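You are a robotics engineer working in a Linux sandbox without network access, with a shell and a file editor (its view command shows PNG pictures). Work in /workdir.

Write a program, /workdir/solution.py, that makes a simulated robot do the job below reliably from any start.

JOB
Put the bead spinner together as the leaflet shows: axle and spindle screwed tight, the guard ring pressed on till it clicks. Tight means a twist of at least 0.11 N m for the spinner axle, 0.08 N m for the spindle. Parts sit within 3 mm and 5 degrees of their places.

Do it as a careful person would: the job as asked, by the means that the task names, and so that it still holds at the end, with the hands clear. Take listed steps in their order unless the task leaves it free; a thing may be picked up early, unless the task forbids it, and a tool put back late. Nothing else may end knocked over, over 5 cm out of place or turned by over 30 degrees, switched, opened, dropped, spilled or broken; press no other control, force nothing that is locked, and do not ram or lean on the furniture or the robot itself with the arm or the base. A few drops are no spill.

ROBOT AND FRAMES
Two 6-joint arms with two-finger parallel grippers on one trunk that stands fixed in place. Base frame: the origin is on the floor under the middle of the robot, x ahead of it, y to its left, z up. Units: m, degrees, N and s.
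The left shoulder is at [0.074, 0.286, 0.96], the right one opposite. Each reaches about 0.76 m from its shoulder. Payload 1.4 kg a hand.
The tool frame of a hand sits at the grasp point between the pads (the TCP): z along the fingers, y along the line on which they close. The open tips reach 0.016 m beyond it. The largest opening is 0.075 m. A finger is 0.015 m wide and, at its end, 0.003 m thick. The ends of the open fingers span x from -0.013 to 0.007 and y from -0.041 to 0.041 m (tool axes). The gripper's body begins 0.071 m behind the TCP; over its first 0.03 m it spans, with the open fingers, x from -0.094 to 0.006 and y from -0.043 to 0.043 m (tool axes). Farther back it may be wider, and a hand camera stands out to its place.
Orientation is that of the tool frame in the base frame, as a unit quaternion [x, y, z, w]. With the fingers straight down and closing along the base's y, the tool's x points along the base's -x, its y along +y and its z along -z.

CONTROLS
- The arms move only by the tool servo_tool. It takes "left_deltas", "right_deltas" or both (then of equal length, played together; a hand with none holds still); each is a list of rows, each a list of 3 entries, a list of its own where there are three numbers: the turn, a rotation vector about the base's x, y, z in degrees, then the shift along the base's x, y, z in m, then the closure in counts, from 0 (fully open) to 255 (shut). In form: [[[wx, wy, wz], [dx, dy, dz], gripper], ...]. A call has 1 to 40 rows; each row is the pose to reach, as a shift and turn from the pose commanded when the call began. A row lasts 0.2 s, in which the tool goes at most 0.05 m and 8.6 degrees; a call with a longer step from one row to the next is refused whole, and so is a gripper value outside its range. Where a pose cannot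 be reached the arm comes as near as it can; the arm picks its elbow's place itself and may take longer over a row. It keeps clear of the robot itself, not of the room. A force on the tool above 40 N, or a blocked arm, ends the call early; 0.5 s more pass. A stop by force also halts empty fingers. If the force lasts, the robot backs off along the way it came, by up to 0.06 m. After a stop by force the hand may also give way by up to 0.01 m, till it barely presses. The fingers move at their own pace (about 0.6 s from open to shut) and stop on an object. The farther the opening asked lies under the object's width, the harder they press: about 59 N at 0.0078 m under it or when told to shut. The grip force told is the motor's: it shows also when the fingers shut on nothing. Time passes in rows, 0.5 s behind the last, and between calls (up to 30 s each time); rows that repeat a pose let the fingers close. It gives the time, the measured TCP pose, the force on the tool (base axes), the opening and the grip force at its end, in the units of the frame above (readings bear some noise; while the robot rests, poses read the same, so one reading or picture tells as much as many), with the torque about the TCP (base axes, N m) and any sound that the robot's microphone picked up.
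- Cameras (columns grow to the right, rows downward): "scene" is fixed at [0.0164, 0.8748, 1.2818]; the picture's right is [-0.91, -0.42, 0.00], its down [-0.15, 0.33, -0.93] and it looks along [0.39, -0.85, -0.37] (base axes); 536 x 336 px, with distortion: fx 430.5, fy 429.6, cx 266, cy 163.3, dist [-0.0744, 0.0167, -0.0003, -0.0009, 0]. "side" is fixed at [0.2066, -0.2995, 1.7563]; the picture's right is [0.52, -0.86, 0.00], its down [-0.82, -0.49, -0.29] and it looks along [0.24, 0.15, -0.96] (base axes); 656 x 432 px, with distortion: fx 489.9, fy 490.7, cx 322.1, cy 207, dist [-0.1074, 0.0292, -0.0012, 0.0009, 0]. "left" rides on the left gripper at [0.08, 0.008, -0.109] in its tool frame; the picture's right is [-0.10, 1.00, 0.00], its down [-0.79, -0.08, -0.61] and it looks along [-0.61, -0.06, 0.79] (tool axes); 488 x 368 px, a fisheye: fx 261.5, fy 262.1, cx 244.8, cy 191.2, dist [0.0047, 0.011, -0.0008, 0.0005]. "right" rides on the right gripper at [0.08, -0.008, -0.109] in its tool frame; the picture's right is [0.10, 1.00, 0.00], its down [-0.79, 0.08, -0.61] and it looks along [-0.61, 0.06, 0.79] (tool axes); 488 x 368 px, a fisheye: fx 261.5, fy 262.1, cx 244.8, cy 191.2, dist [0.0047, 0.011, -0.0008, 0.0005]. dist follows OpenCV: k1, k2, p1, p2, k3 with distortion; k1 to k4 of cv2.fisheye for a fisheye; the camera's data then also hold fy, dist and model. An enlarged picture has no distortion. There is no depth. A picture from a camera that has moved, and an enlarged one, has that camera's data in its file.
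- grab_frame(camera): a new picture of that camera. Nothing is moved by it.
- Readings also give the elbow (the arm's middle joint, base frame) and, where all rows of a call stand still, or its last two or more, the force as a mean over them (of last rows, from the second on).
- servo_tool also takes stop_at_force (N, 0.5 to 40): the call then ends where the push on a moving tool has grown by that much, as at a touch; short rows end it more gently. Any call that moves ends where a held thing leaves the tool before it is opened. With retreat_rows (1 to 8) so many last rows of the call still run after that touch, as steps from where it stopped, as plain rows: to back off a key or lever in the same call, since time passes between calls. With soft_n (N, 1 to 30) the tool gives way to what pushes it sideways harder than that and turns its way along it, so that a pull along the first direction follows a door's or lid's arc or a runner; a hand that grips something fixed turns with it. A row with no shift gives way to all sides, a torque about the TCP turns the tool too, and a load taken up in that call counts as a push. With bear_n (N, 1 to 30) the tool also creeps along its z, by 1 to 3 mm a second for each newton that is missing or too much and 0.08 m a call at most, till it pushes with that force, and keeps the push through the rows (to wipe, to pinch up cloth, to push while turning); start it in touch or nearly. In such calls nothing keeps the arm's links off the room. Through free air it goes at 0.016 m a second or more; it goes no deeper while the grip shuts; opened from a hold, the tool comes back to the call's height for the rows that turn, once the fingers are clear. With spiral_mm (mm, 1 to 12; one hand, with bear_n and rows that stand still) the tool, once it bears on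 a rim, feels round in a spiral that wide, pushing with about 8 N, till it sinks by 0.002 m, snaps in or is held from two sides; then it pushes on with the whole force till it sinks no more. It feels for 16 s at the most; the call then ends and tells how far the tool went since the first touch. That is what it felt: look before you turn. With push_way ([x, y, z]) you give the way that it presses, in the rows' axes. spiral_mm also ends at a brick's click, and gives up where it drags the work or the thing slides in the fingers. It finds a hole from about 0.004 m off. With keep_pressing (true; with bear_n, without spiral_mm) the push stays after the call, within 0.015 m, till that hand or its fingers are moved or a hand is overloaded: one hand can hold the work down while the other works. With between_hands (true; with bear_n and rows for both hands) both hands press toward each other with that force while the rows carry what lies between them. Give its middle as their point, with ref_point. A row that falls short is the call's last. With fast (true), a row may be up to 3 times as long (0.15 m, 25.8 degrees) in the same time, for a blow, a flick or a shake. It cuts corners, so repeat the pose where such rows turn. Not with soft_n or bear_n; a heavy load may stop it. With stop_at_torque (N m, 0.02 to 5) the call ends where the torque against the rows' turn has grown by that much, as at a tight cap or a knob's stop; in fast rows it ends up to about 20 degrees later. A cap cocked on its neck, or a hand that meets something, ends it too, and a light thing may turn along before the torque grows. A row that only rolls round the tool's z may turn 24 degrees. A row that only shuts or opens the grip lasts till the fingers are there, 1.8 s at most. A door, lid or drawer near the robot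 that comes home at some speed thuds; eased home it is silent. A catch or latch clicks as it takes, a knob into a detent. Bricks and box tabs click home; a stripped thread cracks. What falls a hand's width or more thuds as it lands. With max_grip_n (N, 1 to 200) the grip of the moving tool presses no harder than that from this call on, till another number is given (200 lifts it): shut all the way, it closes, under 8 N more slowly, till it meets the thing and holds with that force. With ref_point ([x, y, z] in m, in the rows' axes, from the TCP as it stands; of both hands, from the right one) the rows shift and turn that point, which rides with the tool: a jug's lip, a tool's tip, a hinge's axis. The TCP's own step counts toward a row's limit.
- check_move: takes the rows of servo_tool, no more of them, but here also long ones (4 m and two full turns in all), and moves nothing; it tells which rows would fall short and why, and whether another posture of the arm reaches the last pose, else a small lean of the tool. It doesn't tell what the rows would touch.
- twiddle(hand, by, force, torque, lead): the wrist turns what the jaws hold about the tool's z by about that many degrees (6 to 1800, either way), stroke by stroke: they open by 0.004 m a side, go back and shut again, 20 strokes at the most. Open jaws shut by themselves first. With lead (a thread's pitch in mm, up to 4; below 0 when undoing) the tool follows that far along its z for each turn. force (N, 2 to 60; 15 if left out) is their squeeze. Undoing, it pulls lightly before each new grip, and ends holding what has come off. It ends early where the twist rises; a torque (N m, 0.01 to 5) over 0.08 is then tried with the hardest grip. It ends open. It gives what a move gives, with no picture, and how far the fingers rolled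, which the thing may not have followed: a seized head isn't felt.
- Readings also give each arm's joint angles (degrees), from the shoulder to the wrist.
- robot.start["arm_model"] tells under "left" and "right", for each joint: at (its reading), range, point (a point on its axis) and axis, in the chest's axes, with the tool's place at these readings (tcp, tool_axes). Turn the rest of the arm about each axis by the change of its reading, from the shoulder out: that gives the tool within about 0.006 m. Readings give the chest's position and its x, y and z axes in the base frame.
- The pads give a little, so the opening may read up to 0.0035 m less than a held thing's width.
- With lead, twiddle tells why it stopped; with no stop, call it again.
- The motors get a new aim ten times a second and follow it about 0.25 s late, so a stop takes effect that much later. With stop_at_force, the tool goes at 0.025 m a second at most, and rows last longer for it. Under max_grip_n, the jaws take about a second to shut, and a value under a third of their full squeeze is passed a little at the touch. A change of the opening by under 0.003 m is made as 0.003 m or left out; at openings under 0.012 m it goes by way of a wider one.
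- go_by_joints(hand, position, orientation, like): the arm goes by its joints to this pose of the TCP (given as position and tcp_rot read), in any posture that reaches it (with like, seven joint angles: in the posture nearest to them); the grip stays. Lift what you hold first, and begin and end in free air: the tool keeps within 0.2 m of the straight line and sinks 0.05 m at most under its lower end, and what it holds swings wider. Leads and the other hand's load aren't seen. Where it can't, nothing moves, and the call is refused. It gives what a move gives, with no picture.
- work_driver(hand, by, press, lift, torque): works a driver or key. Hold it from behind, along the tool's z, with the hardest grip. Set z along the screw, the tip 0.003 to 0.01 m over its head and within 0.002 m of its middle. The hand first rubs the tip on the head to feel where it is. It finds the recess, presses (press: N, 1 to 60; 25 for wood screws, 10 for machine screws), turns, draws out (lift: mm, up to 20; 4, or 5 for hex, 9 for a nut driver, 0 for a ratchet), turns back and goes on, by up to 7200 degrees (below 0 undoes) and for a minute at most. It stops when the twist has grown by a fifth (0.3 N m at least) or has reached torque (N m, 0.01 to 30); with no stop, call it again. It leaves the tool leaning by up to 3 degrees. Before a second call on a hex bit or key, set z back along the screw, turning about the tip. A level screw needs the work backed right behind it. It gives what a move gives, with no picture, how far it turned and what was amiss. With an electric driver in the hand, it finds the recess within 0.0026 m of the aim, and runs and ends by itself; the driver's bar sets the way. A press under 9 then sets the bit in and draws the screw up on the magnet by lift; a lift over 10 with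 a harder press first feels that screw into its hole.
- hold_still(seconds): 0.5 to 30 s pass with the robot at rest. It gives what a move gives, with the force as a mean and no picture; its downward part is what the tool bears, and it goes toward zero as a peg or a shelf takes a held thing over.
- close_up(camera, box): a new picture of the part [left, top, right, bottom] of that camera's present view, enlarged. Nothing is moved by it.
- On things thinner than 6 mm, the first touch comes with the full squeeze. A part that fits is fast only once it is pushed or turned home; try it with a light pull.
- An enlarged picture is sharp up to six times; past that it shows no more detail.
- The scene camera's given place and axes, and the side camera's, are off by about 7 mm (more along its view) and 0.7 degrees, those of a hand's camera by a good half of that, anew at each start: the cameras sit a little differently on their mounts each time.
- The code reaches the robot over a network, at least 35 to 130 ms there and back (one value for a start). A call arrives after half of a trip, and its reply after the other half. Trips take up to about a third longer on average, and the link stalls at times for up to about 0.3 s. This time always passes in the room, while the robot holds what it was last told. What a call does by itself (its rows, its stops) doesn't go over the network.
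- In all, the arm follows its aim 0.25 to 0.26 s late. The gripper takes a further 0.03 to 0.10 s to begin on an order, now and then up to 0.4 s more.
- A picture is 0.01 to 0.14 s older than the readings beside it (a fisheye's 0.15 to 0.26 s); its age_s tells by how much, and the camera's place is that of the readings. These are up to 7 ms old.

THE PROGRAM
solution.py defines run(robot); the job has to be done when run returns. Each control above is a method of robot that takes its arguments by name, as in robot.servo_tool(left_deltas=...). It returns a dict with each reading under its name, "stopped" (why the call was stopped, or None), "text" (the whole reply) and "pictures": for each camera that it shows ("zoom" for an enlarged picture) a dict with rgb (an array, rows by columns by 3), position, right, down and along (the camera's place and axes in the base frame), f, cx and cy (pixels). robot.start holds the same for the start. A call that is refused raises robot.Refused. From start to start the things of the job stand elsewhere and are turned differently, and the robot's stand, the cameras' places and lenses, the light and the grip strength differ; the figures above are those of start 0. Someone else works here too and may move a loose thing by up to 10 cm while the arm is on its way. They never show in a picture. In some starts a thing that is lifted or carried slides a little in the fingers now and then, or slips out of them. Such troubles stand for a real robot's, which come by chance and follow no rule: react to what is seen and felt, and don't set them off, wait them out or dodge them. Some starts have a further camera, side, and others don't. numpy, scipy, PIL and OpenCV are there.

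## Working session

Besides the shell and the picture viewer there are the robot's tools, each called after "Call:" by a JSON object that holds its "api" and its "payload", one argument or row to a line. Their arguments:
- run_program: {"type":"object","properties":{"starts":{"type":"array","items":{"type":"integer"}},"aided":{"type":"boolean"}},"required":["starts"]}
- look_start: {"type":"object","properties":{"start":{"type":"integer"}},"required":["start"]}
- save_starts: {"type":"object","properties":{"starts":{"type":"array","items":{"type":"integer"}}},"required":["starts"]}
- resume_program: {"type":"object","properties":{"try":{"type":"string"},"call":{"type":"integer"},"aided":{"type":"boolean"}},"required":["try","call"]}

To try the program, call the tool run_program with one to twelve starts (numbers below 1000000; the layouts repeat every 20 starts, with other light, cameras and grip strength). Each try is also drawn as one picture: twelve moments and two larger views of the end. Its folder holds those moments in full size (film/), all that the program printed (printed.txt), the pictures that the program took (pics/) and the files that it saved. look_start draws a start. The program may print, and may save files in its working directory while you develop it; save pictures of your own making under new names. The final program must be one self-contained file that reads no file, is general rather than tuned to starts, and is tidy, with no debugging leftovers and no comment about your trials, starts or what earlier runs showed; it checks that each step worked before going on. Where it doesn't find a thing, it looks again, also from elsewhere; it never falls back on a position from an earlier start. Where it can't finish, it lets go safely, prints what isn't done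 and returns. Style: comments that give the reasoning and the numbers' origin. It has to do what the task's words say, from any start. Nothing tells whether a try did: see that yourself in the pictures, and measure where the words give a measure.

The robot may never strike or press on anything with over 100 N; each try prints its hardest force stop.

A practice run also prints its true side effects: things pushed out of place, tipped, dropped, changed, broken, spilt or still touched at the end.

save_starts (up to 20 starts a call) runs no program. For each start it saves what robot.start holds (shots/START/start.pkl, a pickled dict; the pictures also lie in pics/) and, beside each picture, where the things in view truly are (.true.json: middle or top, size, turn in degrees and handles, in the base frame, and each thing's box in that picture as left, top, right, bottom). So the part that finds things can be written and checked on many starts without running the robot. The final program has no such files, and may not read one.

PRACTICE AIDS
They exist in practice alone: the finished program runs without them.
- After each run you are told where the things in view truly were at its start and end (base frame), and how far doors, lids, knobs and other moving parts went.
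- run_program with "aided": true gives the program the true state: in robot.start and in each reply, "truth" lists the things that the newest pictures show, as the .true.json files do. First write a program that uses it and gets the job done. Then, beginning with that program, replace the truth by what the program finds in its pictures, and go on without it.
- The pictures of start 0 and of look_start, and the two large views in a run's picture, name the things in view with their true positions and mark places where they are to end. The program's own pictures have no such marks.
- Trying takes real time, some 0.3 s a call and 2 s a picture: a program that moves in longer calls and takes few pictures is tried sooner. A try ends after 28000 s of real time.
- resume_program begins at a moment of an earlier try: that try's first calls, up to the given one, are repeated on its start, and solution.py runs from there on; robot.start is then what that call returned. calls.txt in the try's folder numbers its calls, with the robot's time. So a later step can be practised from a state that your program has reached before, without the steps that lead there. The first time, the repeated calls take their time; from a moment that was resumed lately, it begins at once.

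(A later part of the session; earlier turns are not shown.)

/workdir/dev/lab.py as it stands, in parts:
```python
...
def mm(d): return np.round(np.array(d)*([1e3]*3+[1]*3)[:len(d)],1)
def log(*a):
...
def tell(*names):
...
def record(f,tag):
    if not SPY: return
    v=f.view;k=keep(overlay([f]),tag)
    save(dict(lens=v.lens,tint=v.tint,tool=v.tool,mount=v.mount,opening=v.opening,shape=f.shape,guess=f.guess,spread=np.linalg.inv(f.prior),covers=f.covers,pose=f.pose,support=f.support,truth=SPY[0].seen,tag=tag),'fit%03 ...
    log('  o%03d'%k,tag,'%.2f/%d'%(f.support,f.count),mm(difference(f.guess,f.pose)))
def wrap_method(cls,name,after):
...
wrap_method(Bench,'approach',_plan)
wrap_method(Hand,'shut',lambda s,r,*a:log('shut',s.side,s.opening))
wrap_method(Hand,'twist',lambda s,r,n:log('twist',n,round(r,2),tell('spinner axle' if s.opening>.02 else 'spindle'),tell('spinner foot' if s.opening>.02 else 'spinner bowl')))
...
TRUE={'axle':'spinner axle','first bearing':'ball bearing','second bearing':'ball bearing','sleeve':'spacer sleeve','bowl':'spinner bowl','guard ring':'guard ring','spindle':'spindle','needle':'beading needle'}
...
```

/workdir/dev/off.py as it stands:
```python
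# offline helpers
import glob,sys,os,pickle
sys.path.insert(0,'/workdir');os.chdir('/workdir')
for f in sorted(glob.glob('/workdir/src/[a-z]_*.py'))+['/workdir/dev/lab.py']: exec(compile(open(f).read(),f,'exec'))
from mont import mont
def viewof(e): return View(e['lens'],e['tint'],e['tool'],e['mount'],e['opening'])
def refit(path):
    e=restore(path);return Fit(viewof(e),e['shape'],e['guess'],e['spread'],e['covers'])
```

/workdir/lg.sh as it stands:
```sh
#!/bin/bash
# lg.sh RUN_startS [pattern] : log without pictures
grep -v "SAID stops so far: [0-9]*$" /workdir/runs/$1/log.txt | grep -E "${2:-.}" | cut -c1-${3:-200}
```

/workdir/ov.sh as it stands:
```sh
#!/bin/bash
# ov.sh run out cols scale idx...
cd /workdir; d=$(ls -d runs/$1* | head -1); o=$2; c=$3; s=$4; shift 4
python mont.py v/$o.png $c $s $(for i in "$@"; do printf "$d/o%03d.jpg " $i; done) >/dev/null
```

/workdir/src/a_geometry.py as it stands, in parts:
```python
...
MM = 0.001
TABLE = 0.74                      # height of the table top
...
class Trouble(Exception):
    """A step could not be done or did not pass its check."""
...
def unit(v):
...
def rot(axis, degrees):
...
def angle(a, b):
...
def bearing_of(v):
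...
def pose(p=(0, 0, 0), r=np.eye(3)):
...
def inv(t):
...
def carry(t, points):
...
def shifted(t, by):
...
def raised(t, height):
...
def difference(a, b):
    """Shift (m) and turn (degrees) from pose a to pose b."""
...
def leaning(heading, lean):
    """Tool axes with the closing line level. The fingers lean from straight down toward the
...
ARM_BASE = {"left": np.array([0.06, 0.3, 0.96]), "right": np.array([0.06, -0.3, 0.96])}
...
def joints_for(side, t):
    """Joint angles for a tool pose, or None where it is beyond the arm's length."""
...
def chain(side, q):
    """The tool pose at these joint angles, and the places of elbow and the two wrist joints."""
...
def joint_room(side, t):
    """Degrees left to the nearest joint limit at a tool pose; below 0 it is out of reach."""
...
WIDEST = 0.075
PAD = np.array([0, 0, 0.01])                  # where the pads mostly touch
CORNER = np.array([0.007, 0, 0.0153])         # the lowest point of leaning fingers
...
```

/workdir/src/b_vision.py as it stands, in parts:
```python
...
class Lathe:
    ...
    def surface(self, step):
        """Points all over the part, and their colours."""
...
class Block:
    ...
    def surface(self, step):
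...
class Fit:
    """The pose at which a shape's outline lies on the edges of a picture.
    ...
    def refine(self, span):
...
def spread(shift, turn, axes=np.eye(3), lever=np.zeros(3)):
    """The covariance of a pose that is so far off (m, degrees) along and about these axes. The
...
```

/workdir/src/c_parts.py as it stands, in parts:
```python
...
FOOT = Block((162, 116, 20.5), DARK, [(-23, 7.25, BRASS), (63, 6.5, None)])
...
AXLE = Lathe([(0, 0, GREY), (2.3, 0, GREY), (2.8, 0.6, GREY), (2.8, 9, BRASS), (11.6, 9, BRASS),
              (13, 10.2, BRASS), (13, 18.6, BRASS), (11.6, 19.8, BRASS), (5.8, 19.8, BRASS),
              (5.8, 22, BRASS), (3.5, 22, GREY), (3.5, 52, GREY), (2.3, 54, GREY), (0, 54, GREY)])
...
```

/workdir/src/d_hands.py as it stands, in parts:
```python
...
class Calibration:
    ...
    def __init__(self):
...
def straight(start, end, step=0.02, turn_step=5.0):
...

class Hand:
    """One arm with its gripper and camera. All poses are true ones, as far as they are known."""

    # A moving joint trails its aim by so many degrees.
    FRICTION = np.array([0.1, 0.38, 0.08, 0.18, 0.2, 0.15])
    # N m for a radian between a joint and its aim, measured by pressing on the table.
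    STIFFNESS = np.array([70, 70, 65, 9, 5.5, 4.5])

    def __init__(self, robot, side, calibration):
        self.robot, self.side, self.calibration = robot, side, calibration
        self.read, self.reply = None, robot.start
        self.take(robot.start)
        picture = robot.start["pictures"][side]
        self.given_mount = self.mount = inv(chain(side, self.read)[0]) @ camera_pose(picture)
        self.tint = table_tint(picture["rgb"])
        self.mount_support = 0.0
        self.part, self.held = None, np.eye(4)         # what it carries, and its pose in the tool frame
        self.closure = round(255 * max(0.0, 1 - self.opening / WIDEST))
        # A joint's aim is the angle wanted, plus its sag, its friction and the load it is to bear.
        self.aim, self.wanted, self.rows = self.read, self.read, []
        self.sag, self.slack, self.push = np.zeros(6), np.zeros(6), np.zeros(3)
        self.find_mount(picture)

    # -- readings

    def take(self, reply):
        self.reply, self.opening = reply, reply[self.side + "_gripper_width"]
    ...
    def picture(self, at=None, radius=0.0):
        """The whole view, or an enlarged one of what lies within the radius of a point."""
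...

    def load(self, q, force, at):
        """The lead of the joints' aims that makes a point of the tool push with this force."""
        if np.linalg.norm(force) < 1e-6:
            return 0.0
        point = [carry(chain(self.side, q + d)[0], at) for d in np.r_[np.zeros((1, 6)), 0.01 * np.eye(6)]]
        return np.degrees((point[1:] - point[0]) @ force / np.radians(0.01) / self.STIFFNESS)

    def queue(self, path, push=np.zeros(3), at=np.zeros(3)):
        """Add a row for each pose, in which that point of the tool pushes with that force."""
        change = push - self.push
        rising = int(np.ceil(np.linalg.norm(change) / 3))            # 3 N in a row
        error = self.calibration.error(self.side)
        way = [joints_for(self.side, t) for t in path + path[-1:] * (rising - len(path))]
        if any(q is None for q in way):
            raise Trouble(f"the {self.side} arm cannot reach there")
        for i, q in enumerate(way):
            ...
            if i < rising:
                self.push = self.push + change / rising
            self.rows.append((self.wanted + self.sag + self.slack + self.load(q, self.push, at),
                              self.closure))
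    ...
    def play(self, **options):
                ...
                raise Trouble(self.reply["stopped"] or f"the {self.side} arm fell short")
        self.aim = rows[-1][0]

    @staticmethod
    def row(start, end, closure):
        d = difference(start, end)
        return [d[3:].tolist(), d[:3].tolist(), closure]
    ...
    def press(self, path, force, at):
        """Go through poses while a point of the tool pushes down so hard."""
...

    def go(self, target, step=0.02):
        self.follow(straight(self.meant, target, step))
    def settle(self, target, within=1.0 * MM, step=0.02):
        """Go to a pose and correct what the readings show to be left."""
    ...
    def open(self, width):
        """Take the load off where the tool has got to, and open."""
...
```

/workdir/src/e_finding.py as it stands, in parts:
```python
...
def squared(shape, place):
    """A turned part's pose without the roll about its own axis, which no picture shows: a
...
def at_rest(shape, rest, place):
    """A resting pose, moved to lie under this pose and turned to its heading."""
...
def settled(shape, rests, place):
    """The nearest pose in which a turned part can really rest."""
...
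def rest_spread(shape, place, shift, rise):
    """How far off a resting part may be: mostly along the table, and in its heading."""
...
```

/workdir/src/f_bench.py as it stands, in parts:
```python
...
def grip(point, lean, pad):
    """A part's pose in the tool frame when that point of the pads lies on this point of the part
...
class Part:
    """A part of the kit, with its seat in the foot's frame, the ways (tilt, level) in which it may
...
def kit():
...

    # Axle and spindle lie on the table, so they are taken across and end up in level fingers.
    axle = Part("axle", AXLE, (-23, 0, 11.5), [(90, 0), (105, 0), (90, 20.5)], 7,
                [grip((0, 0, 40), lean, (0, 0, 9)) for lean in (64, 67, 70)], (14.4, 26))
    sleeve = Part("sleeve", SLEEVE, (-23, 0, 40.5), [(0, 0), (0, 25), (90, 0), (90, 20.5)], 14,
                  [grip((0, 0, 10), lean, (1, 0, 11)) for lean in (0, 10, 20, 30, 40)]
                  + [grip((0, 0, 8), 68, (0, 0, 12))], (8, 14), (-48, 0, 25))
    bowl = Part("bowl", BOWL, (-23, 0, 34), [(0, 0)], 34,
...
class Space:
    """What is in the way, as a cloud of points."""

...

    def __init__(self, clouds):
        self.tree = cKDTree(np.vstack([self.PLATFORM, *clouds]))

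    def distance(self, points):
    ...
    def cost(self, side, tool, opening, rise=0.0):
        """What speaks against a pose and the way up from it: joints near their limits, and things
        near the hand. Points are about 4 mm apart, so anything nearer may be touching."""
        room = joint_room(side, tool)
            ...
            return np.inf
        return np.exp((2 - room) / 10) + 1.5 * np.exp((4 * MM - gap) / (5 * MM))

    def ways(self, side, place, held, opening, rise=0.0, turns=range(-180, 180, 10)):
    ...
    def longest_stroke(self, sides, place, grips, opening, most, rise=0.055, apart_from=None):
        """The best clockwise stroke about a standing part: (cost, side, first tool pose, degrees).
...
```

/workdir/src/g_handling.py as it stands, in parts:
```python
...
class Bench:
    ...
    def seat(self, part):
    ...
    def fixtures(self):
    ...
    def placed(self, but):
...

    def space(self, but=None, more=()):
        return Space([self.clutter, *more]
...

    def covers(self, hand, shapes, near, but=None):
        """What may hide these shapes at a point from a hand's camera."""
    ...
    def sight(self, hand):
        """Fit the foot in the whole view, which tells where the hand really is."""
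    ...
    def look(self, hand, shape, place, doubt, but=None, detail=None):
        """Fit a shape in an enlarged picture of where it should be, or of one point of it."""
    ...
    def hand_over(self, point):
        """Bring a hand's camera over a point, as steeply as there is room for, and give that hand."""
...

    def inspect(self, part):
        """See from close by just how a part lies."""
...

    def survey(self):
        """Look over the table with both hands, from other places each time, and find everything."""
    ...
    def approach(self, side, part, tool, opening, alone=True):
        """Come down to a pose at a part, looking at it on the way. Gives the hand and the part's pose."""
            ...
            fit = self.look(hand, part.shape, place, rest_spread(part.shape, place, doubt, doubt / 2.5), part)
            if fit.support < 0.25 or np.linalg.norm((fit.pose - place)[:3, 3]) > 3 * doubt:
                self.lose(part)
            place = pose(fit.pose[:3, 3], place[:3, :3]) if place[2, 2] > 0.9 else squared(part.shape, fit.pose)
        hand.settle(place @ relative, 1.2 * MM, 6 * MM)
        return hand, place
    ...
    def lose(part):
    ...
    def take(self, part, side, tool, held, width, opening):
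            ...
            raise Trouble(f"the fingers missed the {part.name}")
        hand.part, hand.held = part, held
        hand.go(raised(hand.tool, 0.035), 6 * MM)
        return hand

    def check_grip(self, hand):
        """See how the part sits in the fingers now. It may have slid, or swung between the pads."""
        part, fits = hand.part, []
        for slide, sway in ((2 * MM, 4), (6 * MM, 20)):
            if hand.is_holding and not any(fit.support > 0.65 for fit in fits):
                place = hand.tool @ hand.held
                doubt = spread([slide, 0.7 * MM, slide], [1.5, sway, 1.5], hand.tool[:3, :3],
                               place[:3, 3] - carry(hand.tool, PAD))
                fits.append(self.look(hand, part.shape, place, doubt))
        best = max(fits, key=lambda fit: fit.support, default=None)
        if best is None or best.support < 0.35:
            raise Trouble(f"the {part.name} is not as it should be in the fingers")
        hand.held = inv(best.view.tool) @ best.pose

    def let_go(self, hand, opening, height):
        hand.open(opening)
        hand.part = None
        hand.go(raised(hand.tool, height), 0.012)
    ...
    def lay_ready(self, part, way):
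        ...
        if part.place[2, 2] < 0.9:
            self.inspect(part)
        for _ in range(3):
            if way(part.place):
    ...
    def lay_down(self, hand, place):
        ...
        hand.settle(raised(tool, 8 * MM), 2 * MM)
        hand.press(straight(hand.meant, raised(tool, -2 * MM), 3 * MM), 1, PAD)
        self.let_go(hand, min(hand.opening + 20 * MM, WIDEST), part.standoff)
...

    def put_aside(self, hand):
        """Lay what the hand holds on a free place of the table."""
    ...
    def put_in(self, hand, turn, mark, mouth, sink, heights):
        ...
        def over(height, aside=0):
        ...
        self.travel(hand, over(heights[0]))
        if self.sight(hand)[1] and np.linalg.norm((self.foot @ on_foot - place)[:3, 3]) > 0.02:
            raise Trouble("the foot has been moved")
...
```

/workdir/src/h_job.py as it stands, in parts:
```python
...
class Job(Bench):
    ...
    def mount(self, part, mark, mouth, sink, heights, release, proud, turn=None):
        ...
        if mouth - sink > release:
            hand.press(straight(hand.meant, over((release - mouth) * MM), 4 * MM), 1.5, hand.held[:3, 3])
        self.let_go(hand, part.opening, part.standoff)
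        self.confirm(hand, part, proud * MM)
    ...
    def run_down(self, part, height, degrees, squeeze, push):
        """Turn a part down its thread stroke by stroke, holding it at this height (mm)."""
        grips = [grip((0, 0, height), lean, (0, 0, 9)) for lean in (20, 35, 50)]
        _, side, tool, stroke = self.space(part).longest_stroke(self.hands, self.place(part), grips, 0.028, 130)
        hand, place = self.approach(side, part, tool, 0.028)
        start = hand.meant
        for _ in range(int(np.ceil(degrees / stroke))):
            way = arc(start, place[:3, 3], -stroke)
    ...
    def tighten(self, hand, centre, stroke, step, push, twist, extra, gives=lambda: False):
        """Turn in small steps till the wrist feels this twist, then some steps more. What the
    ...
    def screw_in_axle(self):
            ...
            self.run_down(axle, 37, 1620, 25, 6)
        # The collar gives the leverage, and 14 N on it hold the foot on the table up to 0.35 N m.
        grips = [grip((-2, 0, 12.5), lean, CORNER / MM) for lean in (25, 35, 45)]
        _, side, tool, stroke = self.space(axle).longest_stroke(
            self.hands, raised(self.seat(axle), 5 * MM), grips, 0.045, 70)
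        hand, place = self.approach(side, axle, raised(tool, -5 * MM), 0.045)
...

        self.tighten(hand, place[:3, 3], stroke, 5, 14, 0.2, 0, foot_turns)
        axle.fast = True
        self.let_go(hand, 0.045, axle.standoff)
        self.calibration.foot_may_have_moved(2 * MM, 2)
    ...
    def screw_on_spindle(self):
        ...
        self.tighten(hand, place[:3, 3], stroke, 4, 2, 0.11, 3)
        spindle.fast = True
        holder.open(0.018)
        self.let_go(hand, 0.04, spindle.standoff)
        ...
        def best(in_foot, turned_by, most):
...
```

```bash
cd /workdir; cat tr.py | head -30; cat > dev/t13.py <<'E'
exec(open('dev/off.py').read())
def lead(side,t,F,at):
    q=joints_for(side,t);h=Hand.__new__(Hand);h.side=side
    return np.linalg.norm((chain(side,q+h.load(q,F,at))[0]-t)[:3,3])*1e3
import json
for s in range(20):
    tr=json.load(open(sorted(glob.glob(f'shots/{s}/pics/*scene.true.json')+glob.glob(f'shots/{s}/pics/*.true.json'))[0]))
    ths=[t for f in glob.glob(f'shots/{s}/pics/*.true.json') for t in json.load(open(f))['things']] if isinstance(tr,dict) else tr
    f=[t for t in ths if t['name']=='spinner foot'][0]
    foot=pose([*f['centre'][:2],TABLE],rot(Z,f['yaw']));out=[]
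    for z in (86,24):
      c=carry(foot,np.array([-23,0,z])*MM);best=[]
      for side in ARM_BASE:
        for lean in range(0,50,5):
            for hd in range(-90,91,10):
                t=pose(c,leaning(hd,lean))@pose(-CORNER)
                if joint_room(side,t)>4 and joint_room(side,raised(t,.04))>1: best.append((round(lead(side,t,-20*Z,CORNER)/20,1),side[0],lean,hd))
      out.append(min(best))
    print(s,mm(c)[:2],out)
E
python dev/t13.py
```

```text
import pickle,json,glob
for s in range(20):
    st=pickle.load(open(f'shots/{s}/start.pkl','rb'))
    th={}
    print('---',s,list(st['pictures'].keys()), st['left_position'],st['right_position'], st['chest position'], st['chest axes'][0])
    seen=[]
    for f in glob.glob(f'shots/{s}/pics/*.true.json'):
        for t in json.load(open(f))['things']:
            k=(t['name'],tuple(t['centre']))
            if k not in th: th[k]=t
    for k,t in sorted(th.items()):
        if any(n in k[0] for n in ['spin','bear','spacer','needle','guard']):
            print('   ',t['name'],t['centre'],t['size'],t['yaw'],t['tilt'],t['foot_top_z'])
    print('    others:',sorted(set(k[0] for k in th if not any(n in k[0] for n in ['spin','bear','spacer','needle','guard']))))
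0 [550. -59.] [(np.float64(6.0), 'r', 20, 10), (np.float64(5.9), 'r', 20, -30)]
1 [508.4 -14.1] [(np.float64(5.5), 'r', 20, 80), (np.float64(5.4), 'r', 15, -30)]
2 [361.9 -15.1] [(np.float64(3.1), 'r', 0, 40), (np.float64(3.1), 'r', 0, 30)]
3 [ 444.  -122.1] [(np.float64(3.2), 'r', 0, 20), (np.float64(3.2), 'r', 0, 20)]
4 [536.8 -79. ] [(np.float64(5.4), 'r', 20, -30), (np.float64(5.1), 'r', 15, -60)]
5 [514. -49.] [(np.float64(5.0), 'r', 15, 70), (np.float64(5.0), 'r', 10, -40)]
6 [402.8 -82. ] [(np.float64(3.0), 'r', 0, 20), (np.float64(3.0), 'r', 0, 20)]
7 [514.   70.1] [(np.float64(4.7), 'l', 15, 50), (np.float64(4.8), 'l', 5, -90)]
8 [563.2  30. ] [(np.float64(6.9), 'l', 25, -30), (np.float64(6.8), 'l', 25, -70)]
9 [490.  77.] [(np.float64(4.2), 'l', 5, -70), (np.float64(4.2), 'l', 5, -50)]
10 [462.8 -74. ] [(np.float64(3.8), 'r', 5, 10), (np.float64(3.8), 'r', 0, 10)]
11 [414.2 -36.2] [(np.float64(3.5), 'r', 0, 20), (np.float64(3.5), 'r', 0, 20)]
12 [569.2  52. ] [(np.float64(6.8), 'l', 25, -40), (np.float64(6.7), 'l', 25, -70)]
13 [513. -50.] [(np.float64(5.0), 'r', 15, -20), (np.float64(4.9), 'r', 10, 10)]
14 [514.8 -68. ] [(np.float64(4.8), 'r', 15, -40), (np.float64(4.8), 'r', 10, 30)]
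15 [554.8 -16. ] [(np.float64(6.9), 'r', 25, 20), (np.float64(6.9), 'r', 25, -10)]
16 [419.  64.] [(np.float64(3.3), 'l', 0, -40), (np.float64(3.3), 'l', 0, -40)]
17 [554.4   1. ] [(np.float64(7.4), 'l', 30, -60), (np.float64(7.1), 'l', 25, -60)]
18 [476.  74.] [(np.float64(3.9), 'l', 5, -40), (np.float64(3.9), 'l', 0, -30)]
19 [568.2 -83. ] [(np.float64(6.3), 'r', 25, -20), (np.float64(6.1), 'r', 20, -20)]
```

```bash
cd /workdir; ./ov.sh 035_start10 a 4 0.75 32 34 36 38 42 44 16 20 21 22 85 87; cat src/b_vision.py | sed -n '/^class Fit/,$p'
```

```text
class Fit:
    """The pose at which a shape's outline lies on the edges of a picture.

    It begins at a guess whose spread (m and degrees, as a covariance) tells how far off it may
    be. Support is the share of the outline that met an edge."""

    def __init__(self, view, shape, guess, spread, covers=()):
        self.view, self.shape, self.guess, self.covers = view, shape, guess, covers
        self.pose, self.support, self.count = guess, 0.0, 0
        self.prior, self.information = np.linalg.inv(spread), np.zeros((6, 6))
        pixel = view.pixel_size(carry(guess, shape.middle))
        self.step = max(4 * pixel, shape.size / 70)
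        shift, turn = np.sqrt(np.diag(spread)).reshape(2, 3).max(1)
        reach = np.clip(2.5 * shift / pixel, 6, 120)
        span = np.clip(max(reach / 2, np.radians(turn) * shape.size / pixel), 6, 30)
        if reach > 12:
            self.slide(reach, pixel)
        for span in (span, span, max(5, span / 2)):
            self.search(int(span))
        for span in (4, 3, 3):
            self.refine(span)

    def outline(self):
        """The visible outline: points, their pixels, outward normals there, and colours."""
        eye, r = self.view.camera[:3, 3], self.pose[:3, :3]
        p, along, out, colours = self.shape.outline(carry(inv(self.pose), eye), self.step)
        p = carry(self.pose, p)
        seen = self.view.shows(p)
        for shape, place in self.covers:
            seen &= ~shape.hides(carry(inv(place), p), carry(inv(place), eye))
        p, along, out = p[seen], along[seen] @ r.T, out[seen] @ r.T
        uv = self.view.pixels(p)
        normal = unit(self.view.pixels(p + 1e-5 * along) - uv)[:, ::-1] * [1, -1]
        normal *= np.sign(((self.view.pixels(p + 1e-5 * out) - uv) * normal).sum(1))[:, None]
        return p, uv, normal, colours[seen]

    def slopes(self, p, uv, normal):
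        """How far each outline point moves outward, in pixels, as the pose changes."""
        slope = np.stack([((self.view.pixels(p + 1e-5 * e) - uv) * normal).sum(1) * 1e5
                          for e in np.eye(3)], 1)
        return np.c_[slope, np.cross(p - self.pose[:3, 3], slope) * np.pi / 180]

    def contrast(self, uv, normal, colours, gap):
        """How well places look like an edge with the part's colour inside and another outside."""
        inner = sample(self.view.features, uv - gap * normal[:, None])
        outer = sample(self.view.features, uv + gap * normal[:, None])
        strength = np.linalg.norm(inner - outer, axis=2)
        strength /= np.hypot(strength, 0.25)
        for colour in set(colours):
            rows = colours == colour
            strength[rows] *= likeness(inner[rows], colour) * (1 - 0.5 * likeness(outer[rows], colour))
        return strength

    def slide(self, reach, pixel):
        """Try the outline all over the part of the picture where it may be."""
        p, uv, normal, colours = self.outline()
        if len(p) < 8:
            return
        pitch = max(1.5, reach / 20)
        line_of = np.arange(-reach, reach + 0.1, pitch)
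        shifts = np.stack(np.meshgrid(line_of, line_of), -1).reshape(-1, 2)
        score = self.contrast(uv[:, None] + shifts, normal, colours, pitch + 1)
        score = score.mean(0) * (1 - 0.2 * (shifts ** 2).sum(1) / reach ** 2)
        # The likeliest change of the pose that brings about the best shift in the picture.
        middle = p.mean(0)
        slope = self.slopes(np.array([middle] * 2), self.view.pixels(middle), np.eye(2))
        self.pose = moved(self.pose, np.linalg.solve(self.prior + slope.T @ slope,
                                                     slope.T @ shifts[score.argmax()]))

    def search(self, span):
        """Draw many small sets of edges near the outline, and keep the pose of the set that
        the rest of the outline agrees with best."""
        p, uv, normal, colours = self.outline()
        if len(p) < 8:
            return
        s = np.arange(-span, span + 1.0)
        profile = self.contrast(uv[:, None] + normal[:, None] * s[:, None], normal, colours, 2)
        peaks = profile * (profile >= cv2.dilate(profile, np.ones((1, 5))))
        chance = peaks.ravel().astype(float) ** 3 + 1e-12
        point, offset = np.divmod(np.random.default_rng(0).choice(
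            chance.size, (600, 7), p=chance / chance.sum()), len(s))
        slope, off = self.slopes(p, uv, normal), difference(self.guess, self.pose)
        rows = slope[point].transpose(0, 2, 1)
        steps = np.linalg.solve(rows @ slope[point] + self.prior,
                                rows @ s[offset][..., None] - (self.prior @ off)[:, None])[..., 0]
        steps[0] = 0
        near = np.pad(cv2.GaussianBlur(peaks, (7, 1), 1.3), ((0, 0), (1, 1))) / 0.31
        met = near[np.arange(len(p)), np.clip(np.round(steps @ slope.T) + span + 1, 0,
                                              len(s) + 1).astype(int)]
        doubt = (((steps + off) @ self.prior) * (steps + off)).sum(1)
        self.pose = moved(self.pose, steps[(met.mean(1) - 0.002 * doubt).argmax()])

    def edges(self, uv, normal, colours, span):
        """For each outline point, the distance along its normal to the best edge, if any."""
        s = np.arange(-span, span + 0.1, 0.5)
        strength = self.contrast(uv[:, None] + normal[:, None] * s[:, None], normal, colours, 2)
        best = (strength * (1 - 0.4 * (s / span) ** 2)).argmax(1)
        # Ratios of colours pull an edge toward its darker side, so it is placed by the plain values.
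        s = s[best, None] + np.arange(-2.5, 2.6, 0.5)
        at = uv[:, None] + normal[:, None] * s[..., None]
        slope = ((sample(self.view.rgb, at + 0.75 * normal[:, None])
                  - sample(self.view.rgb, at - 0.75 * normal[:, None])) ** 2).sum(2) ** 2 + 1e-9
        return (slope * s).sum(1) / slope.sum(1), strength[np.arange(len(uv)), best] > 0.12

    def refine(self, span):
        p, uv, normal, colours = self.outline()
        self.count, self.support = len(p), 0.0
        if len(p) < 8:
            return
        gap, found = self.edges(uv, normal, colours, span)
        slope = self.slopes(p, uv, normal)
        off, step = difference(self.guess, self.pose), np.zeros(6)
        for scale in (span, span / 2, span / 3, span / 4, span / 4):
            # Edges are good to half a pixel, and neighbours share their errors: the whole
            # outline counts as 60 measurements.
            weight = found / (1 + ((gap - slope @ step) / scale) ** 2) ** 2 * 240 / max(60, len(p))
            self.information = slope.T @ (weight[:, None] * slope)
            step = np.linalg.solve(self.information + self.prior,
                                   slope.T @ (weight * gap) - self.prior @ off)
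        self.pose = moved(self.pose, step)
        self.support = np.mean(found & (np.abs(gap - slope @ step) < 1.3))


def spread(shift, turn, axes=np.eye(3), lever=np.zeros(3)):
    """The covariance of a pose that is so far off (m, degrees) along and about these axes. The
    lever runs from the point that it turns about to its origin."""
    both = np.kron(np.eye(2), axes)
    both[:3, 3:] = np.cross(axes.T, lever).T * np.pi / 180
    return both @ np.diag(np.r_[np.broadcast_to(shift, 3), np.broadcast_to(turn, 3)] ** 2) @ both.T
```

View /workdir/v/a.png

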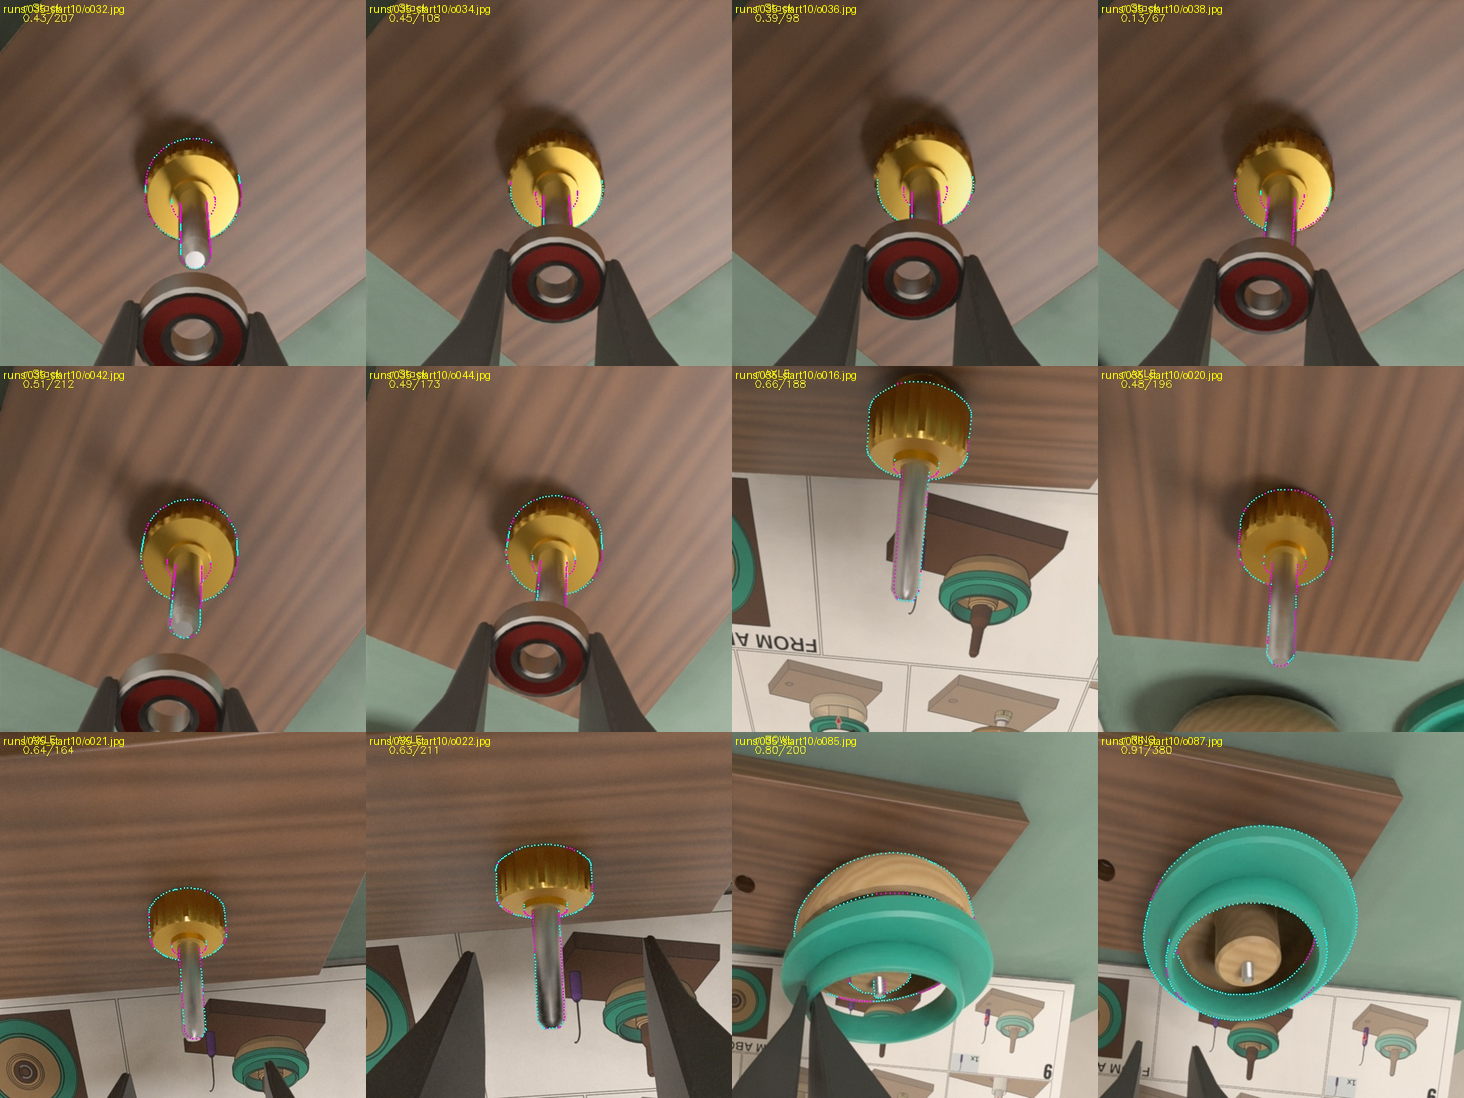

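```bash
cd /workdir; sed -n 1,100p src/e_finding.py
```

```text
# ---------------------------------------------------------------- finding things on the table

def plan_grid(cell):
    """The part of the table's plane that the arms can work on."""
    return np.stack(np.meshgrid(np.arange(0.15, 0.78, cell), np.arange(-0.6, 0.46, cell), TABLE,
                                indexing="ij"), -1)[:, :, 0]


CELL = 2 * MM
PLAN = plan_grid(CELL)


def resting(shape, tilt=0, level=0):
    """A shape over the origin, tipped toward +x, that rests so many mm above the table."""
    r = rot(Y, tilt)
    low = (shape.surface(CELL)[0] @ r[2]).min()
    return pose((TABLE + level * MM - low) * Z - r @ shape.middle * [1, 1, 0], r)


def squared(shape, place):
    """A turned part's pose without the roll about its own axis, which no picture shows: a
    standing one is set upright, and a lying one gets its x downward."""
    if isinstance(shape, Block):
        return pose(place[:3, 3], rot(Z, bearing_of(place[:3, 0])))
    axis = place[:3, 2]
    r = np.eye(3) if axis[2] > 0.9 else rot(Z, bearing_of(axis)) @ rot(Y, angle(axis, Z))
    return pose(carry(place, shape.middle) - r @ shape.middle, r)


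def at_rest(shape, rest, place):
    """A resting pose, moved to lie under this pose and turned to its heading."""
    heading = bearing_of(place[:3, 2]) if rest[2, 2] < 0.9 else 0
    return pose(carry(place, shape.middle) * [1, 1, 0], rot(Z, heading)) @ rest


def settled(shape, rests, place):
    """The nearest pose in which a turned part can really rest."""
    ends = np.array([[0, 0, 0], shape.height * Z])
    return min((at_rest(shape, rest, place) for rest in rests),
               key=lambda rest: np.abs(carry(rest, ends) - carry(place, ends)).sum())


def stencils(shape, rest):
    """For each colour of a resting shape, a filter that answers to that colour where the shape
    has it from above, and to its lack around the shape; and the mean height of what shows."""
    p, colours = shape.surface(CELL / 2)
    p = carry(rest, p)
    order, half = np.argsort(p[:, 2]), int(shape.size / 2 / CELL) + 6
    top = np.full((2 * half + 1,) * 2, -1)
    top[tuple(np.round(p[order, :2] / CELL).astype(int).T + half)] = order
    away = distance_transform_edt(top < 0)
    around = (away > 1.5) & (away < 4.5)
    masks = {colour: (top >= 0) & (colours[top] == colour) for colour in set(colours)}
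    return ({colour: np.float32(mask / mask.sum() - 0.8 * around / around.sum())
             for colour, mask in masks.items() if mask.sum() > 15}, p[top[top >= 0], 2].mean())


def sightings(view, shape, rest, others, count=3):
    """The likeliest places of a shape that rests so, by its colours, as (score, pose)."""
    filters, level = stencils(shape, rest)
    uv, mask = view.pixels(PLAN + (level - TABLE) * Z), view.without(others)
    maps = {colour: sample(np.float32(likeness(view.features, colour) * mask), uv, cv2.BORDER_CONSTANT)
            for colour in filters}
    headings = [0] if isinstance(shape, Lathe) and rest[2, 2] > 0.9 else range(0, 360, 12)
    scores = []
    for heading in headings:
        scores.append(0)
        for colour, kernel in filters.items():
            spin = cv2.getRotationMatrix2D((len(kernel) // 2,) * 2, heading, 1)
            scores[-1] += cv2.filter2D(maps[colour], -1, cv2.warpAffine(kernel, spin, kernel.shape))
    best, found = np.max(scores, axis=0) / len(filters), []
    for _ in range(count):
        i, j = np.unravel_index(best.argmax(), best.shape)
        if best[i, j] < 0.12:
            break
        heading = headings[np.argmax([score[i, j] for score in scores])]
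        found.append((best[i, j], pose(PLAN[i, j] * [1, 1, 0], rot(Z, heading)) @ rest))
        best[np.linalg.norm(PLAN - PLAN[i, j], axis=2) < 0.6 * shape.size] = 0
    return found


def rest_spread(shape, place, shift, rise):
    """How far off a resting part may be: mostly along the table, and in its heading."""
    upright = isinstance(shape, Lathe) and place[2, 2] > 0.9
    return spread([shift, shift, rise], [1, 1, 0.01 if upright else min(8, 2 * shift / MM)])


def search(views, shape, rests, others=(), rise=2 * MM):
    """The best fit of a shape in any of the views, with its merit; None if nothing is like it."""
    seen = [(score, place, view) for view in views for rest in rests
            for score, place in sightings(view, shape, rest, others)]
    fits = []
    for score, place, view in sorted(seen, key=lambda s: -s[0])[:8]:
        fit = Fit(view, shape, place, rest_spread(shape, place, 4 * MM + rise, rise))
        fit.merit = (fit.support + score) / 2 * ramp(fit.count, 8, 24)
        fits.append(fit)
    return max(fits, key=lambda fit: fit.merit, default=None)
```

```bash
cd /workdir; ./lg.sh 035_start3 "FOUND|TROUBLE|STEP" 330 | head -24; ./lg.sh 035_start3 | sed -n '/STEP 7/,$p' | head -5; python tr.py | sed -n '/--- 3 /,/--- 4 /p' | cut -c1-110
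```

```text
   0    0.0 STEP 0 find the parts
  16   26.6 FOUND foot [ 448.2 -142.3] -85 rack [ 419.7 -278.2] axle (293, -166, 753, -156, 89) earing (329, -274, 768, 0, 0) sleeve (371, -274, 773, 0, 0) earing (411, -277, 768, 0, 0) bowl (485, 42, 769, 0, 0) d ring (339, 65, 752, 0, 0) pindle (370, -383, 749, -51, 96) needle (505, -275, 769, 0, 0)
  16   26.6 STEP 1 screw the axle in
  47   89.8 TROUBLE the hand has no room to put the axle in [('screw_in_axle', 1656), ('mount', 1601), ('cheapest', 1183)]
  49   91.9 TROUBLE the hand has no room to put the axle in [('screw_in_axle', 1656), ('mount', 1601), ('cheapest', 1183)]
 133  343.7 TROUBLE stopped in row 6 (left hand): the arm was blocked; the commanded pose is now the measured one [('screw_in_axle', 1671), ('tighten', 1641), ('new', 1936), ('press', 863), ('play', 834)]
 149  363.8 TROUBLE stopped in row 6 (left hand): the arm was blocked; the commanded pose is now the measured one [('screw_in_axle', 1671), ('tighten', 1641), ('new', 1936), ('press', 863), ('play', 834)]
 169  388.0 TROUBLE stopped in row 2 (left hand): the arm was blocked (hand on something outside); the commanded pose is now the measured one [('screw_in_axle', 1671), ('tighten', 1641), ('new', 1936), ('press', 863), ('play', 834)]
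 195  418.6 STEP 2 slide the first bearing on
 223  459.2 STEP 3 slide the sleeve on
 253  497.3 STEP 4 slide the second bearing on
 282  537.5 STEP 5 lay the spindle ready
 299  568.6 STEP 6 set the bowl on
 323  603.9 STEP 7 press the guard ring on
 327  613.4 TROUBLE the guard ring is not where it should be [('press_ring_on', 1698), ('mount', 1596), ('holder_of', 1584), ('fetch', 1465), ('take', 1410), ('new', 1936), ('approach', 1399), ('lose', 1407)]
 342  644.8 FOUND foot [ 441.7 -132.9] -93 rack [ 420.4 -278.6] d ring (318, 13, 752, 0, 0) pindle (314, -417, 749, -104, 96) needle (505, -277, 769, 0, 0)
 386  710.5 TROUBLE the guard ring did not click [('press_ring_on', 1715)]
 397  724.6 TROUBLE stopped in row 3 (left hand): the arm was blocked (hand on something outside); the commanded pose is now the measured one [('press_ring_on', 1708), ('new', 1936), ('press', 863), ('play', 834)]
 418  749.2 TROUBLE the guard ring did not click [('press_ring_on', 1715)]
 439  774.0 TROUBLE the guard ring did not click [('press_ring_on', 1715)]
 460  798.9 TROUBLE the guard ring did not click [('press_ring_on', 1715)]
 323  603.9 STEP 7 press the guard ring on
 327  613.4   o081 r RING 0.17/350 [ -6.7 -24.5 -10.2  -1.1  -0.   -0. ]
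 327  613.4 TROUBLE the guard ring is not where it should be [('press_ring_on', 1698), ('mount', 1596), ('holder_of', 1584), ('fetch', 1465), ('take', 1410), ('new', 1936), ('approach', 1399), ('lose'
 331  625.4   o082 l sight 0.90/119 [-0.5  1.   0.  -0.2 -0.  -0.1]
 333  628.7   o083 l sight 0.75/73 [ 0.3 -0.7 -0.7 -0.  -0.1  0. ]
--- 3 ['scene', 'right', 'left', 'side'] [0.2736, 0.0056, 0.9617] [0.2812, -0.3609, 0.9609] [-0.0001, -0.0, 0.
    ball bearing [0.328, -0.28, 0.768] [0.022, 0.022, 0.007] 90.0 0 [0.765, 0.772]
    ball bearing [0.412, -0.28, 0.768] [0.022, 0.022, 0.007] 90.0 0 [0.765, 0.772]
    beading needle [0.499, -0.282, 0.796] [0.012, 0.026, 0.103] 110.0 0 [0.744, 0.847]
    guard ring [0.339, 0.061, 0.752] [0.107, 0.107, 0.024] 100.0 0 [0.74, 0.764]
    spacer sleeve [0.37, -0.28, 0.773] [0.014, 0.014, 0.016] 90.0 0 [0.765, 0.781]
    spindle [0.367, -0.385, 0.75] [0.024, 0.024, 0.072] -109.0 97 [0.731, 0.768]
    spinner axle [0.291, -0.169, 0.753] [0.026, 0.026, 0.054] -137.0 90 [0.74, 0.766]
    spinner bowl [0.483, 0.038, 0.77] [0.1, 0.1, 0.059] 89.0 0 [0.74, 0.799]
    spinner foot [0.446, -0.145, 0.75] [0.162, 0.116, 0.021] -85.0 0 [0.74, 0.761]
    others: ['brake cheek', 'coil bridge', 'peg block', 'plain cheek']
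--- 4 ['scene', 'right', 'left', 'side'] [0.2712, 0.0258, 0.9617] [0.3034, -0.2524, 1.0258] [-0.0, -0.0001, 0.
```

```bash
cd /workdir; cat > ed.py <<'E'
import sys
def sub(path,*pairs):
    s=open('/workdir/src/'+path).read()
    for a,b in zip(pairs[::2],pairs[1::2]):
        assert s.count(a)==1,(path,s.count(a),a[:70])
        s=s.replace(a,b)
    open('/workdir/src/'+path,'w').write(s)
def between(path,a,b,new):
    s=open('/workdir/src/'+path).read();assert s.count(a)==1,(s.count(a),a);i=s.index(a);j=s.index(b,i+1) if b else len(s)
    open('/workdir/src/'+path,'w').write(s[:i]+new+s[j:])
E
python - <<'E'
from ed import *
sub('b_vision.py','''    be. Support is the share of the outline that met an edge."""''','''    be. Support is the share of the outline that met an edge; surprise is how far from the guess
    it ends, in spreads."""''',
'''        for span in (4, 3, 3):
            self.refine(span)
''','''        for span in (4, 3, 3):
            self.refine(span)
        off = difference(guess, self.pose)
        self.surprise = np.sqrt(off @ self.prior @ off)
''')
sub('d_hands.py','''    # N m for a radian between a joint and its aim, measured by pressing on the table.
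    STIFFNESS = np.array([70, 70, 65, 9, 5.5, 4.5])
''','',
'''class Hand:
''','''# N m for a radian between a joint and its aim, measured by pressing on the table.
STIFFNESS = np.array([70, 70, 65, 9, 5.5, 4.5])


def lead(side, q, force, at):
    """How far the joints' aims must be ahead for a point of the tool to push with this force."""
    if np.linalg.norm(force) < 1e-6:
        return 0.0
    point = [carry(chain(side, q + d)[0], at) for d in np.r_[np.zeros((1, 6)), 0.01 * np.eye(6)]]
    return np.degrees((point[1:] - point[0]) @ force / np.radians(0.01) / STIFFNESS)


class Hand:
''','self.load(q, self.push, at)','lead(self.side, q, self.push, at)',
'''        self.aim = rows[-1][0]

''','''        self.aim = rows[-1][0]
        if "leant on" in self.reply["text"]:
            raise Trouble(f"the {self.side} arm touches something")

''',
'''    def go(self, target, step=0.02):''','''    def lower(self, target, force, at):
        """Go down to a pose, and only there begin to push: in free air, a push moves the tool aside."""
        self.queue(straight(self.meant, target, 3 * MM))
        self.press([target], force, at)

    def go(self, target, step=0.02):''',
'''        self.part, self.held = None, np.eye(4)         # what it carries, and its pose in the tool frame
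''','''        self.part, self.held = None, np.eye(4)         # what it carries, and its pose in the tool frame
        self.held_support = None                       # how well that pose was last seen
''')
between('d_hands.py','    def load(self','    def queue(self','')
sub('f_bench.py','''    def __init__(self, clouds):
        self.tree = cKDTree(np.vstack([self.PLATFORM, *clouds]))
''','''    def __init__(self, clouds, push):
        self.tree, self.push = cKDTree(np.vstack([self.PLATFORM, *clouds])), push
''','''    """What is in the way, as a cloud of points."""''','''    """What is in the way, as a cloud of points, and how hard the hand is to push down there."""''',
'''        return np.exp((2 - room) / 10) + 1.5 * np.exp((4 * MM - gap) / (5 * MM))
''','''        # An aim more than about 0.125 m ahead of the tool counts as a blocked arm.
        q = joints_for(side, tool)
        ahead = np.linalg.norm((chain(side, q + lead(side, q, -self.push * Z, PAD))[0] - tool)[:3, 3])
        return np.exp((2 - room) / 10) + 1.5 * np.exp((4 * MM - gap) / (5 * MM)) + (ahead / 0.075) ** 3
''','''        """What speaks against a pose and the way up from it: joints near their limits, and things
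        near the hand. Points are about 4 mm apart, so anything nearer may be touching."""''',
'''        """What speaks against a pose and the way up from it: joints near their limits, things near
        the hand, and a soft arm. Points are about 4 mm apart, so anything nearer may be touching."""''',
'''    # Axle and spindle lie on the table, so they are taken across and end up in level fingers.
    axle = Part("axle", AXLE, (-23, 0, 11.5), [(90, 0), (105, 0), (90, 20.5)], 7,
                [grip((0, 0, 40), lean, (0, 0, 9)) for lean in (64, 67, 70)], (14.4, 26))
''','''    # Axle and spindle lie on the table, so they are taken across and end up in level fingers.
    # The axle only just balances on its collar; once moved, it tips onto its shaft.
    axle = Part("axle", AXLE, (-23, 0, 11.5), [(105, 0), (90, 0), (90, 20.5)], 7,
                [grip((0, 0, 40), lean, (0, 0, 9)) for lean in (64, 67, 70)]
                + [grip((0, 0, 38), lean, (0, 0, 12)) for lean in (52, 58, 64)], (14.4, 26))
''')
between('g_handling.py','    def space(self','    def covers','''    def space(self, but=None, more=(), push=0):
        return Space([self.clutter, *more]
                     + [carry(place, shape.surface(4 * MM)[0]) for shape, place in self.fixtures()]
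                     + [carry(self.place(part), part.bulk) for part in self.placed(but)], push)

''')
between('g_handling.py','    def inspect(self','    def survey','''    def inspect(self, hand, part):
        """See from close by just how a loose part rests; one that lies may have tipped."""
        shape, lies = part.shape, part.place[2, 2] < 0.9
        view = hand.picture(carry(part.place, shape.middle), shape.size)
        places = [at_rest(shape, rest, part.place) for rest in part.rests if (rest[2, 2] < 0.9) == lies]
        fit = max((Fit(view, shape, place, rest_spread(shape, place, 7 * MM, 2 * MM)) for place in places),
                  key=lambda fit: fit.support)
        if fit.support < 0.35:
            self.lose(part)
        part.place = settled(shape, part.rests, fit.pose)

''')
between('g_handling.py','''            if fit.support < 0.25 or np.linalg.norm((fit.pose - place)''','''        hand.settle(place @ relative, 1.2''','''            if fit.support < 0.25 or fit.surprise > 5:
                self.lose(part)
            middle = carry(fit.pose, part.shape.middle)
            place = (shifted(place, middle - carry(place, part.shape.middle)) if place[2, 2] > 0.9
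                     else squared(part.shape, fit.pose))
''')
between('g_handling.py','    def check_grip','    def let_go','''    def check_grip(self, hand):
        """See how the part sits in the fingers now. It may have slid, or swung between the pads."""
        def fit_near(place, slide, sway):
            return self.look(hand, hand.part.shape, place, spread(
                [slide, 0.7 * MM, slide], [1.5, sway, 1.5], hand.tool[:3, :3], place[:3, 3] - carry(hand.tool, PAD)))

        if not hand.is_holding:
            raise Trouble(f"the {hand.part.name} has slipped out of the fingers")
        fit = fit_near(hand.tool @ hand.held, *((1 * MM, 1.2) if hand.held_support else (2 * MM, 4)))
        if fit.support < 0.75 * (hand.held_support or 0.85) or fit.surprise > 3:
            anew = fit_near(fit_near(hand.tool @ hand.held, 6 * MM, 20).pose, 2 * MM, 3)
            fit = anew if anew.support > fit.support else fit
        if fit.support < 0.35:
            raise Trouble(f"the {hand.part.name} is not as it should be in the fingers")
        hand.held, hand.held_support = inv(fit.view.tool) @ fit.pose, fit.support

''')
sub('g_handling.py','hand.part, hand.held = part, held\n','hand.part, hand.held, hand.held_support = part, held, None\n',
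'''            self.inspect(part)
''','''            self.inspect(self.hand_over(carry(part.place, part.shape.middle)), part)
''')
between('g_handling.py','''        hand.press(straight(hand.meant, raised(tool, -2''','    def put_aside','''        hand.lower(raised(tool, -2 * MM), 1, PAD)
        self.let_go(hand, min(hand.opening + 20 * MM, WIDEST), part.standoff)
        part.place = place
        self.inspect(hand, part)

''')
between('g_handling.py','''        if self.sight(hand)[1] and np.linalg.norm((self.foot @ on_foot''',None,'''        doubt = 1.3 * MM if self.sight(hand)[1] else 2.5 * MM
        if np.linalg.norm((self.foot @ on_foot - place)[:3, 3]) > 0.02:
            raise Trouble("the foot has been moved")
        place, seen = self.foot @ on_foot, False
        ahead = unit((hand.tool[:3, 2] - hand.tool[:3, 0]) * [1, 1, 0])
        # A picture tells the distance worst, so misses are tried nearer and farther first.
        for along, across in ((0, 0), (1.4, 0), (-1.4, 0), (2.8, 0), (-2.8, 0), (0.7, 1.2), (-0.7, -1.2),
                              (0.7, -1.2), (-0.7, 1.2)):
            for height in heights:
                self.check_grip(hand)
                hand.settle(over(height))
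                fit = self.look(hand, shape, place, spread([doubt, doubt, 1 * MM], 0.5),
                                detail=carry(place, entry[:3, 3]) if shape is FOOT else None)
                if fit.support > 0.3 and fit.surprise < 4:
                    place, seen, doubt = fit.pose, True, 1 * MM
            if not seen:
                raise Trouble(f"the place for the {part.name} is not to be seen")
            heights, aside = heights[-1:], (along * ahead + across * np.cross(Z, ahead)) * MM
            hand.settle(over(2.5 * MM, aside), 0.6 * MM, 0.01)
            hand.lower(over(-sink, aside), 1.5, hand.held[:3, 3])
            if (hand.tool @ hand.held - place @ entry)[2, 3] < -0.6 * sink:
                return over
            hand.queue([hand.meant])
            hand.go(over(5 * MM, aside), 3 * MM)
        raise Trouble(f"the {part.name} does not go in")

    def confirm(self, hand, part, proud):
        """See that a part which was let go sits so far above its seat."""
        part.mounted, part.proud = True, proud
        self.sight(hand)
        place = self.place(part)
        fit = self.look(hand, part.shape, place, spread([2 * MM, 2 * MM, 2.5 * MM], [0.8, 0.8, 0.01]), part)
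        if fit.support < 0.25:
            self.lose(part)
        if np.linalg.norm(carry(fit.pose, part.bulk) - carry(place, part.bulk), axis=1).max() > 4.5 * MM:
            if part.fast:
                part.proud = max(0.0, (fit.pose - self.seat(part))[2, 3])
            else:
                part.mounted, part.place = False, squared(part.shape, fit.pose)
            raise Trouble(f"the {part.name} does not sit as it should")
''')
sub('h_job.py','''            hand.press(straight(hand.meant, over((release - mouth) * MM), 4 * MM), 1.5, hand.held[:3, 3])
''','''            hand.lower(over((release - mouth) * MM), 1.5, hand.held[:3, 3])
''','''        grips = [grip((0, 0, height), lean, (0, 0, 9)) for lean in (20, 35, 50)]
        _, side, tool, stroke = self.space(part).longest_stroke(self.hands, self.place(part), grips, 0.028, 130)
        hand, place = self.approach(side, part, tool, 0.028)
        start = hand.meant
''','''        grips = [grip((0, 0, height), lean, (0, 0, 9)) for lean in (10, 20, 30, 40, 50)]
        _, side, tool, stroke = self.space(part, push=push).longest_stroke(
            self.hands, self.place(part), grips, 0.028, 130)
        hand, place = self.approach(side, part, tool, 0.028)
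        start, part.fast = hand.meant, True
''','''        # The collar gives the leverage, and 14 N on it hold the foot on the table up to 0.35 N m.
        grips = [grip((-2, 0, 12.5), lean, CORNER / MM) for lean in (25, 35, 45)]
        _, side, tool, stroke = self.space(axle).longest_stroke(
''','''        # The collar gives the leverage, and 11 N on it hold the foot on the table up to 0.3 N m.
        grips = [grip((-2, 0, 12.5), lean, CORNER / MM) for lean in (10, 20, 30, 40)]
        _, side, tool, stroke = self.space(axle, push=11).longest_stroke(
''','''        self.tighten(hand, place[:3, 3], stroke, 5, 14, 0.2, 0, foot_turns)
        axle.fast = True
''','''        self.tighten(hand, place[:3, 3], stroke, 5, 11, 0.2, 1, foot_turns)
''','''        spindle.fast = True
''','')
E
python - <<'E'
s=open('/workdir/dev/lab.py').read()
s=s.replace("wrap_method(Hand,'shut'","""def _insp(s,r,hand,part): log('INSPECTED',part.name,mm(carry(part.place,part.shape.middle)),int(bearing_of(part.place[:3,2])),int(angle(part.place[:3,2],Z)),tell(TRUE[part.name]))
wrap_method(Bench,'inspect',_insp)
wrap_method(Hand,'shut'""")
s=s.replace("'%.2f/%d'%(f.support,f.count),mm(difference(f.guess,f.pose)))","'%.2f/%d s%.1f'%(f.support,f.count,f.surprise),mm(difference(f.guess,f.pose)))")
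open('/workdir/dev/lab.py','w').write(s)
E
cat dev/t10.py | head -40
```

```text
exec(open('/workdir/dev/off.py').read())
def hd(tool): return '%d/%d'%(bearing_of(-tool[:3,0]+tool[:3,2]),angle(tool[:3,2],-Z))
for s in sys.argv[1:]:
    j=restore('v/job%s.pkl'%s);out=[];t0=time.time()
    for p in j.parts:
        if p is j.needle:
            try:
                hook=bearing_of(j.rack[:3,0])+200;m=j.next_needle_move(hook);out.append('N %s l%d %s'%(m[0][0],angle(m[1][:3,2],-Z),np.round(m[2:],1)))
            except Trouble as e: out.append('N '+str(e))
            break
        b=j.ways_to_fetch(p)(p.place);out.append('%s %s'%(p.name[:3],'NONE' if b is None else '%s %.1f %s'%(b[1][0],b[0],hd(b[2]))));p.mounted=True
        if p in(j.axle,j.spindle):
            r=j.space(p).longest_stroke(j.hands,j.place(p),[grip((0,0,37 if p is j.axle else 51),l,(0,0,9)) for l in(20,35,50)],.028,130);out[-1]+=' S%s%d %.1f'%(r[1][0],r[3],r[0])
    print(s,' | '.join(out),round(time.time()-t0))
```

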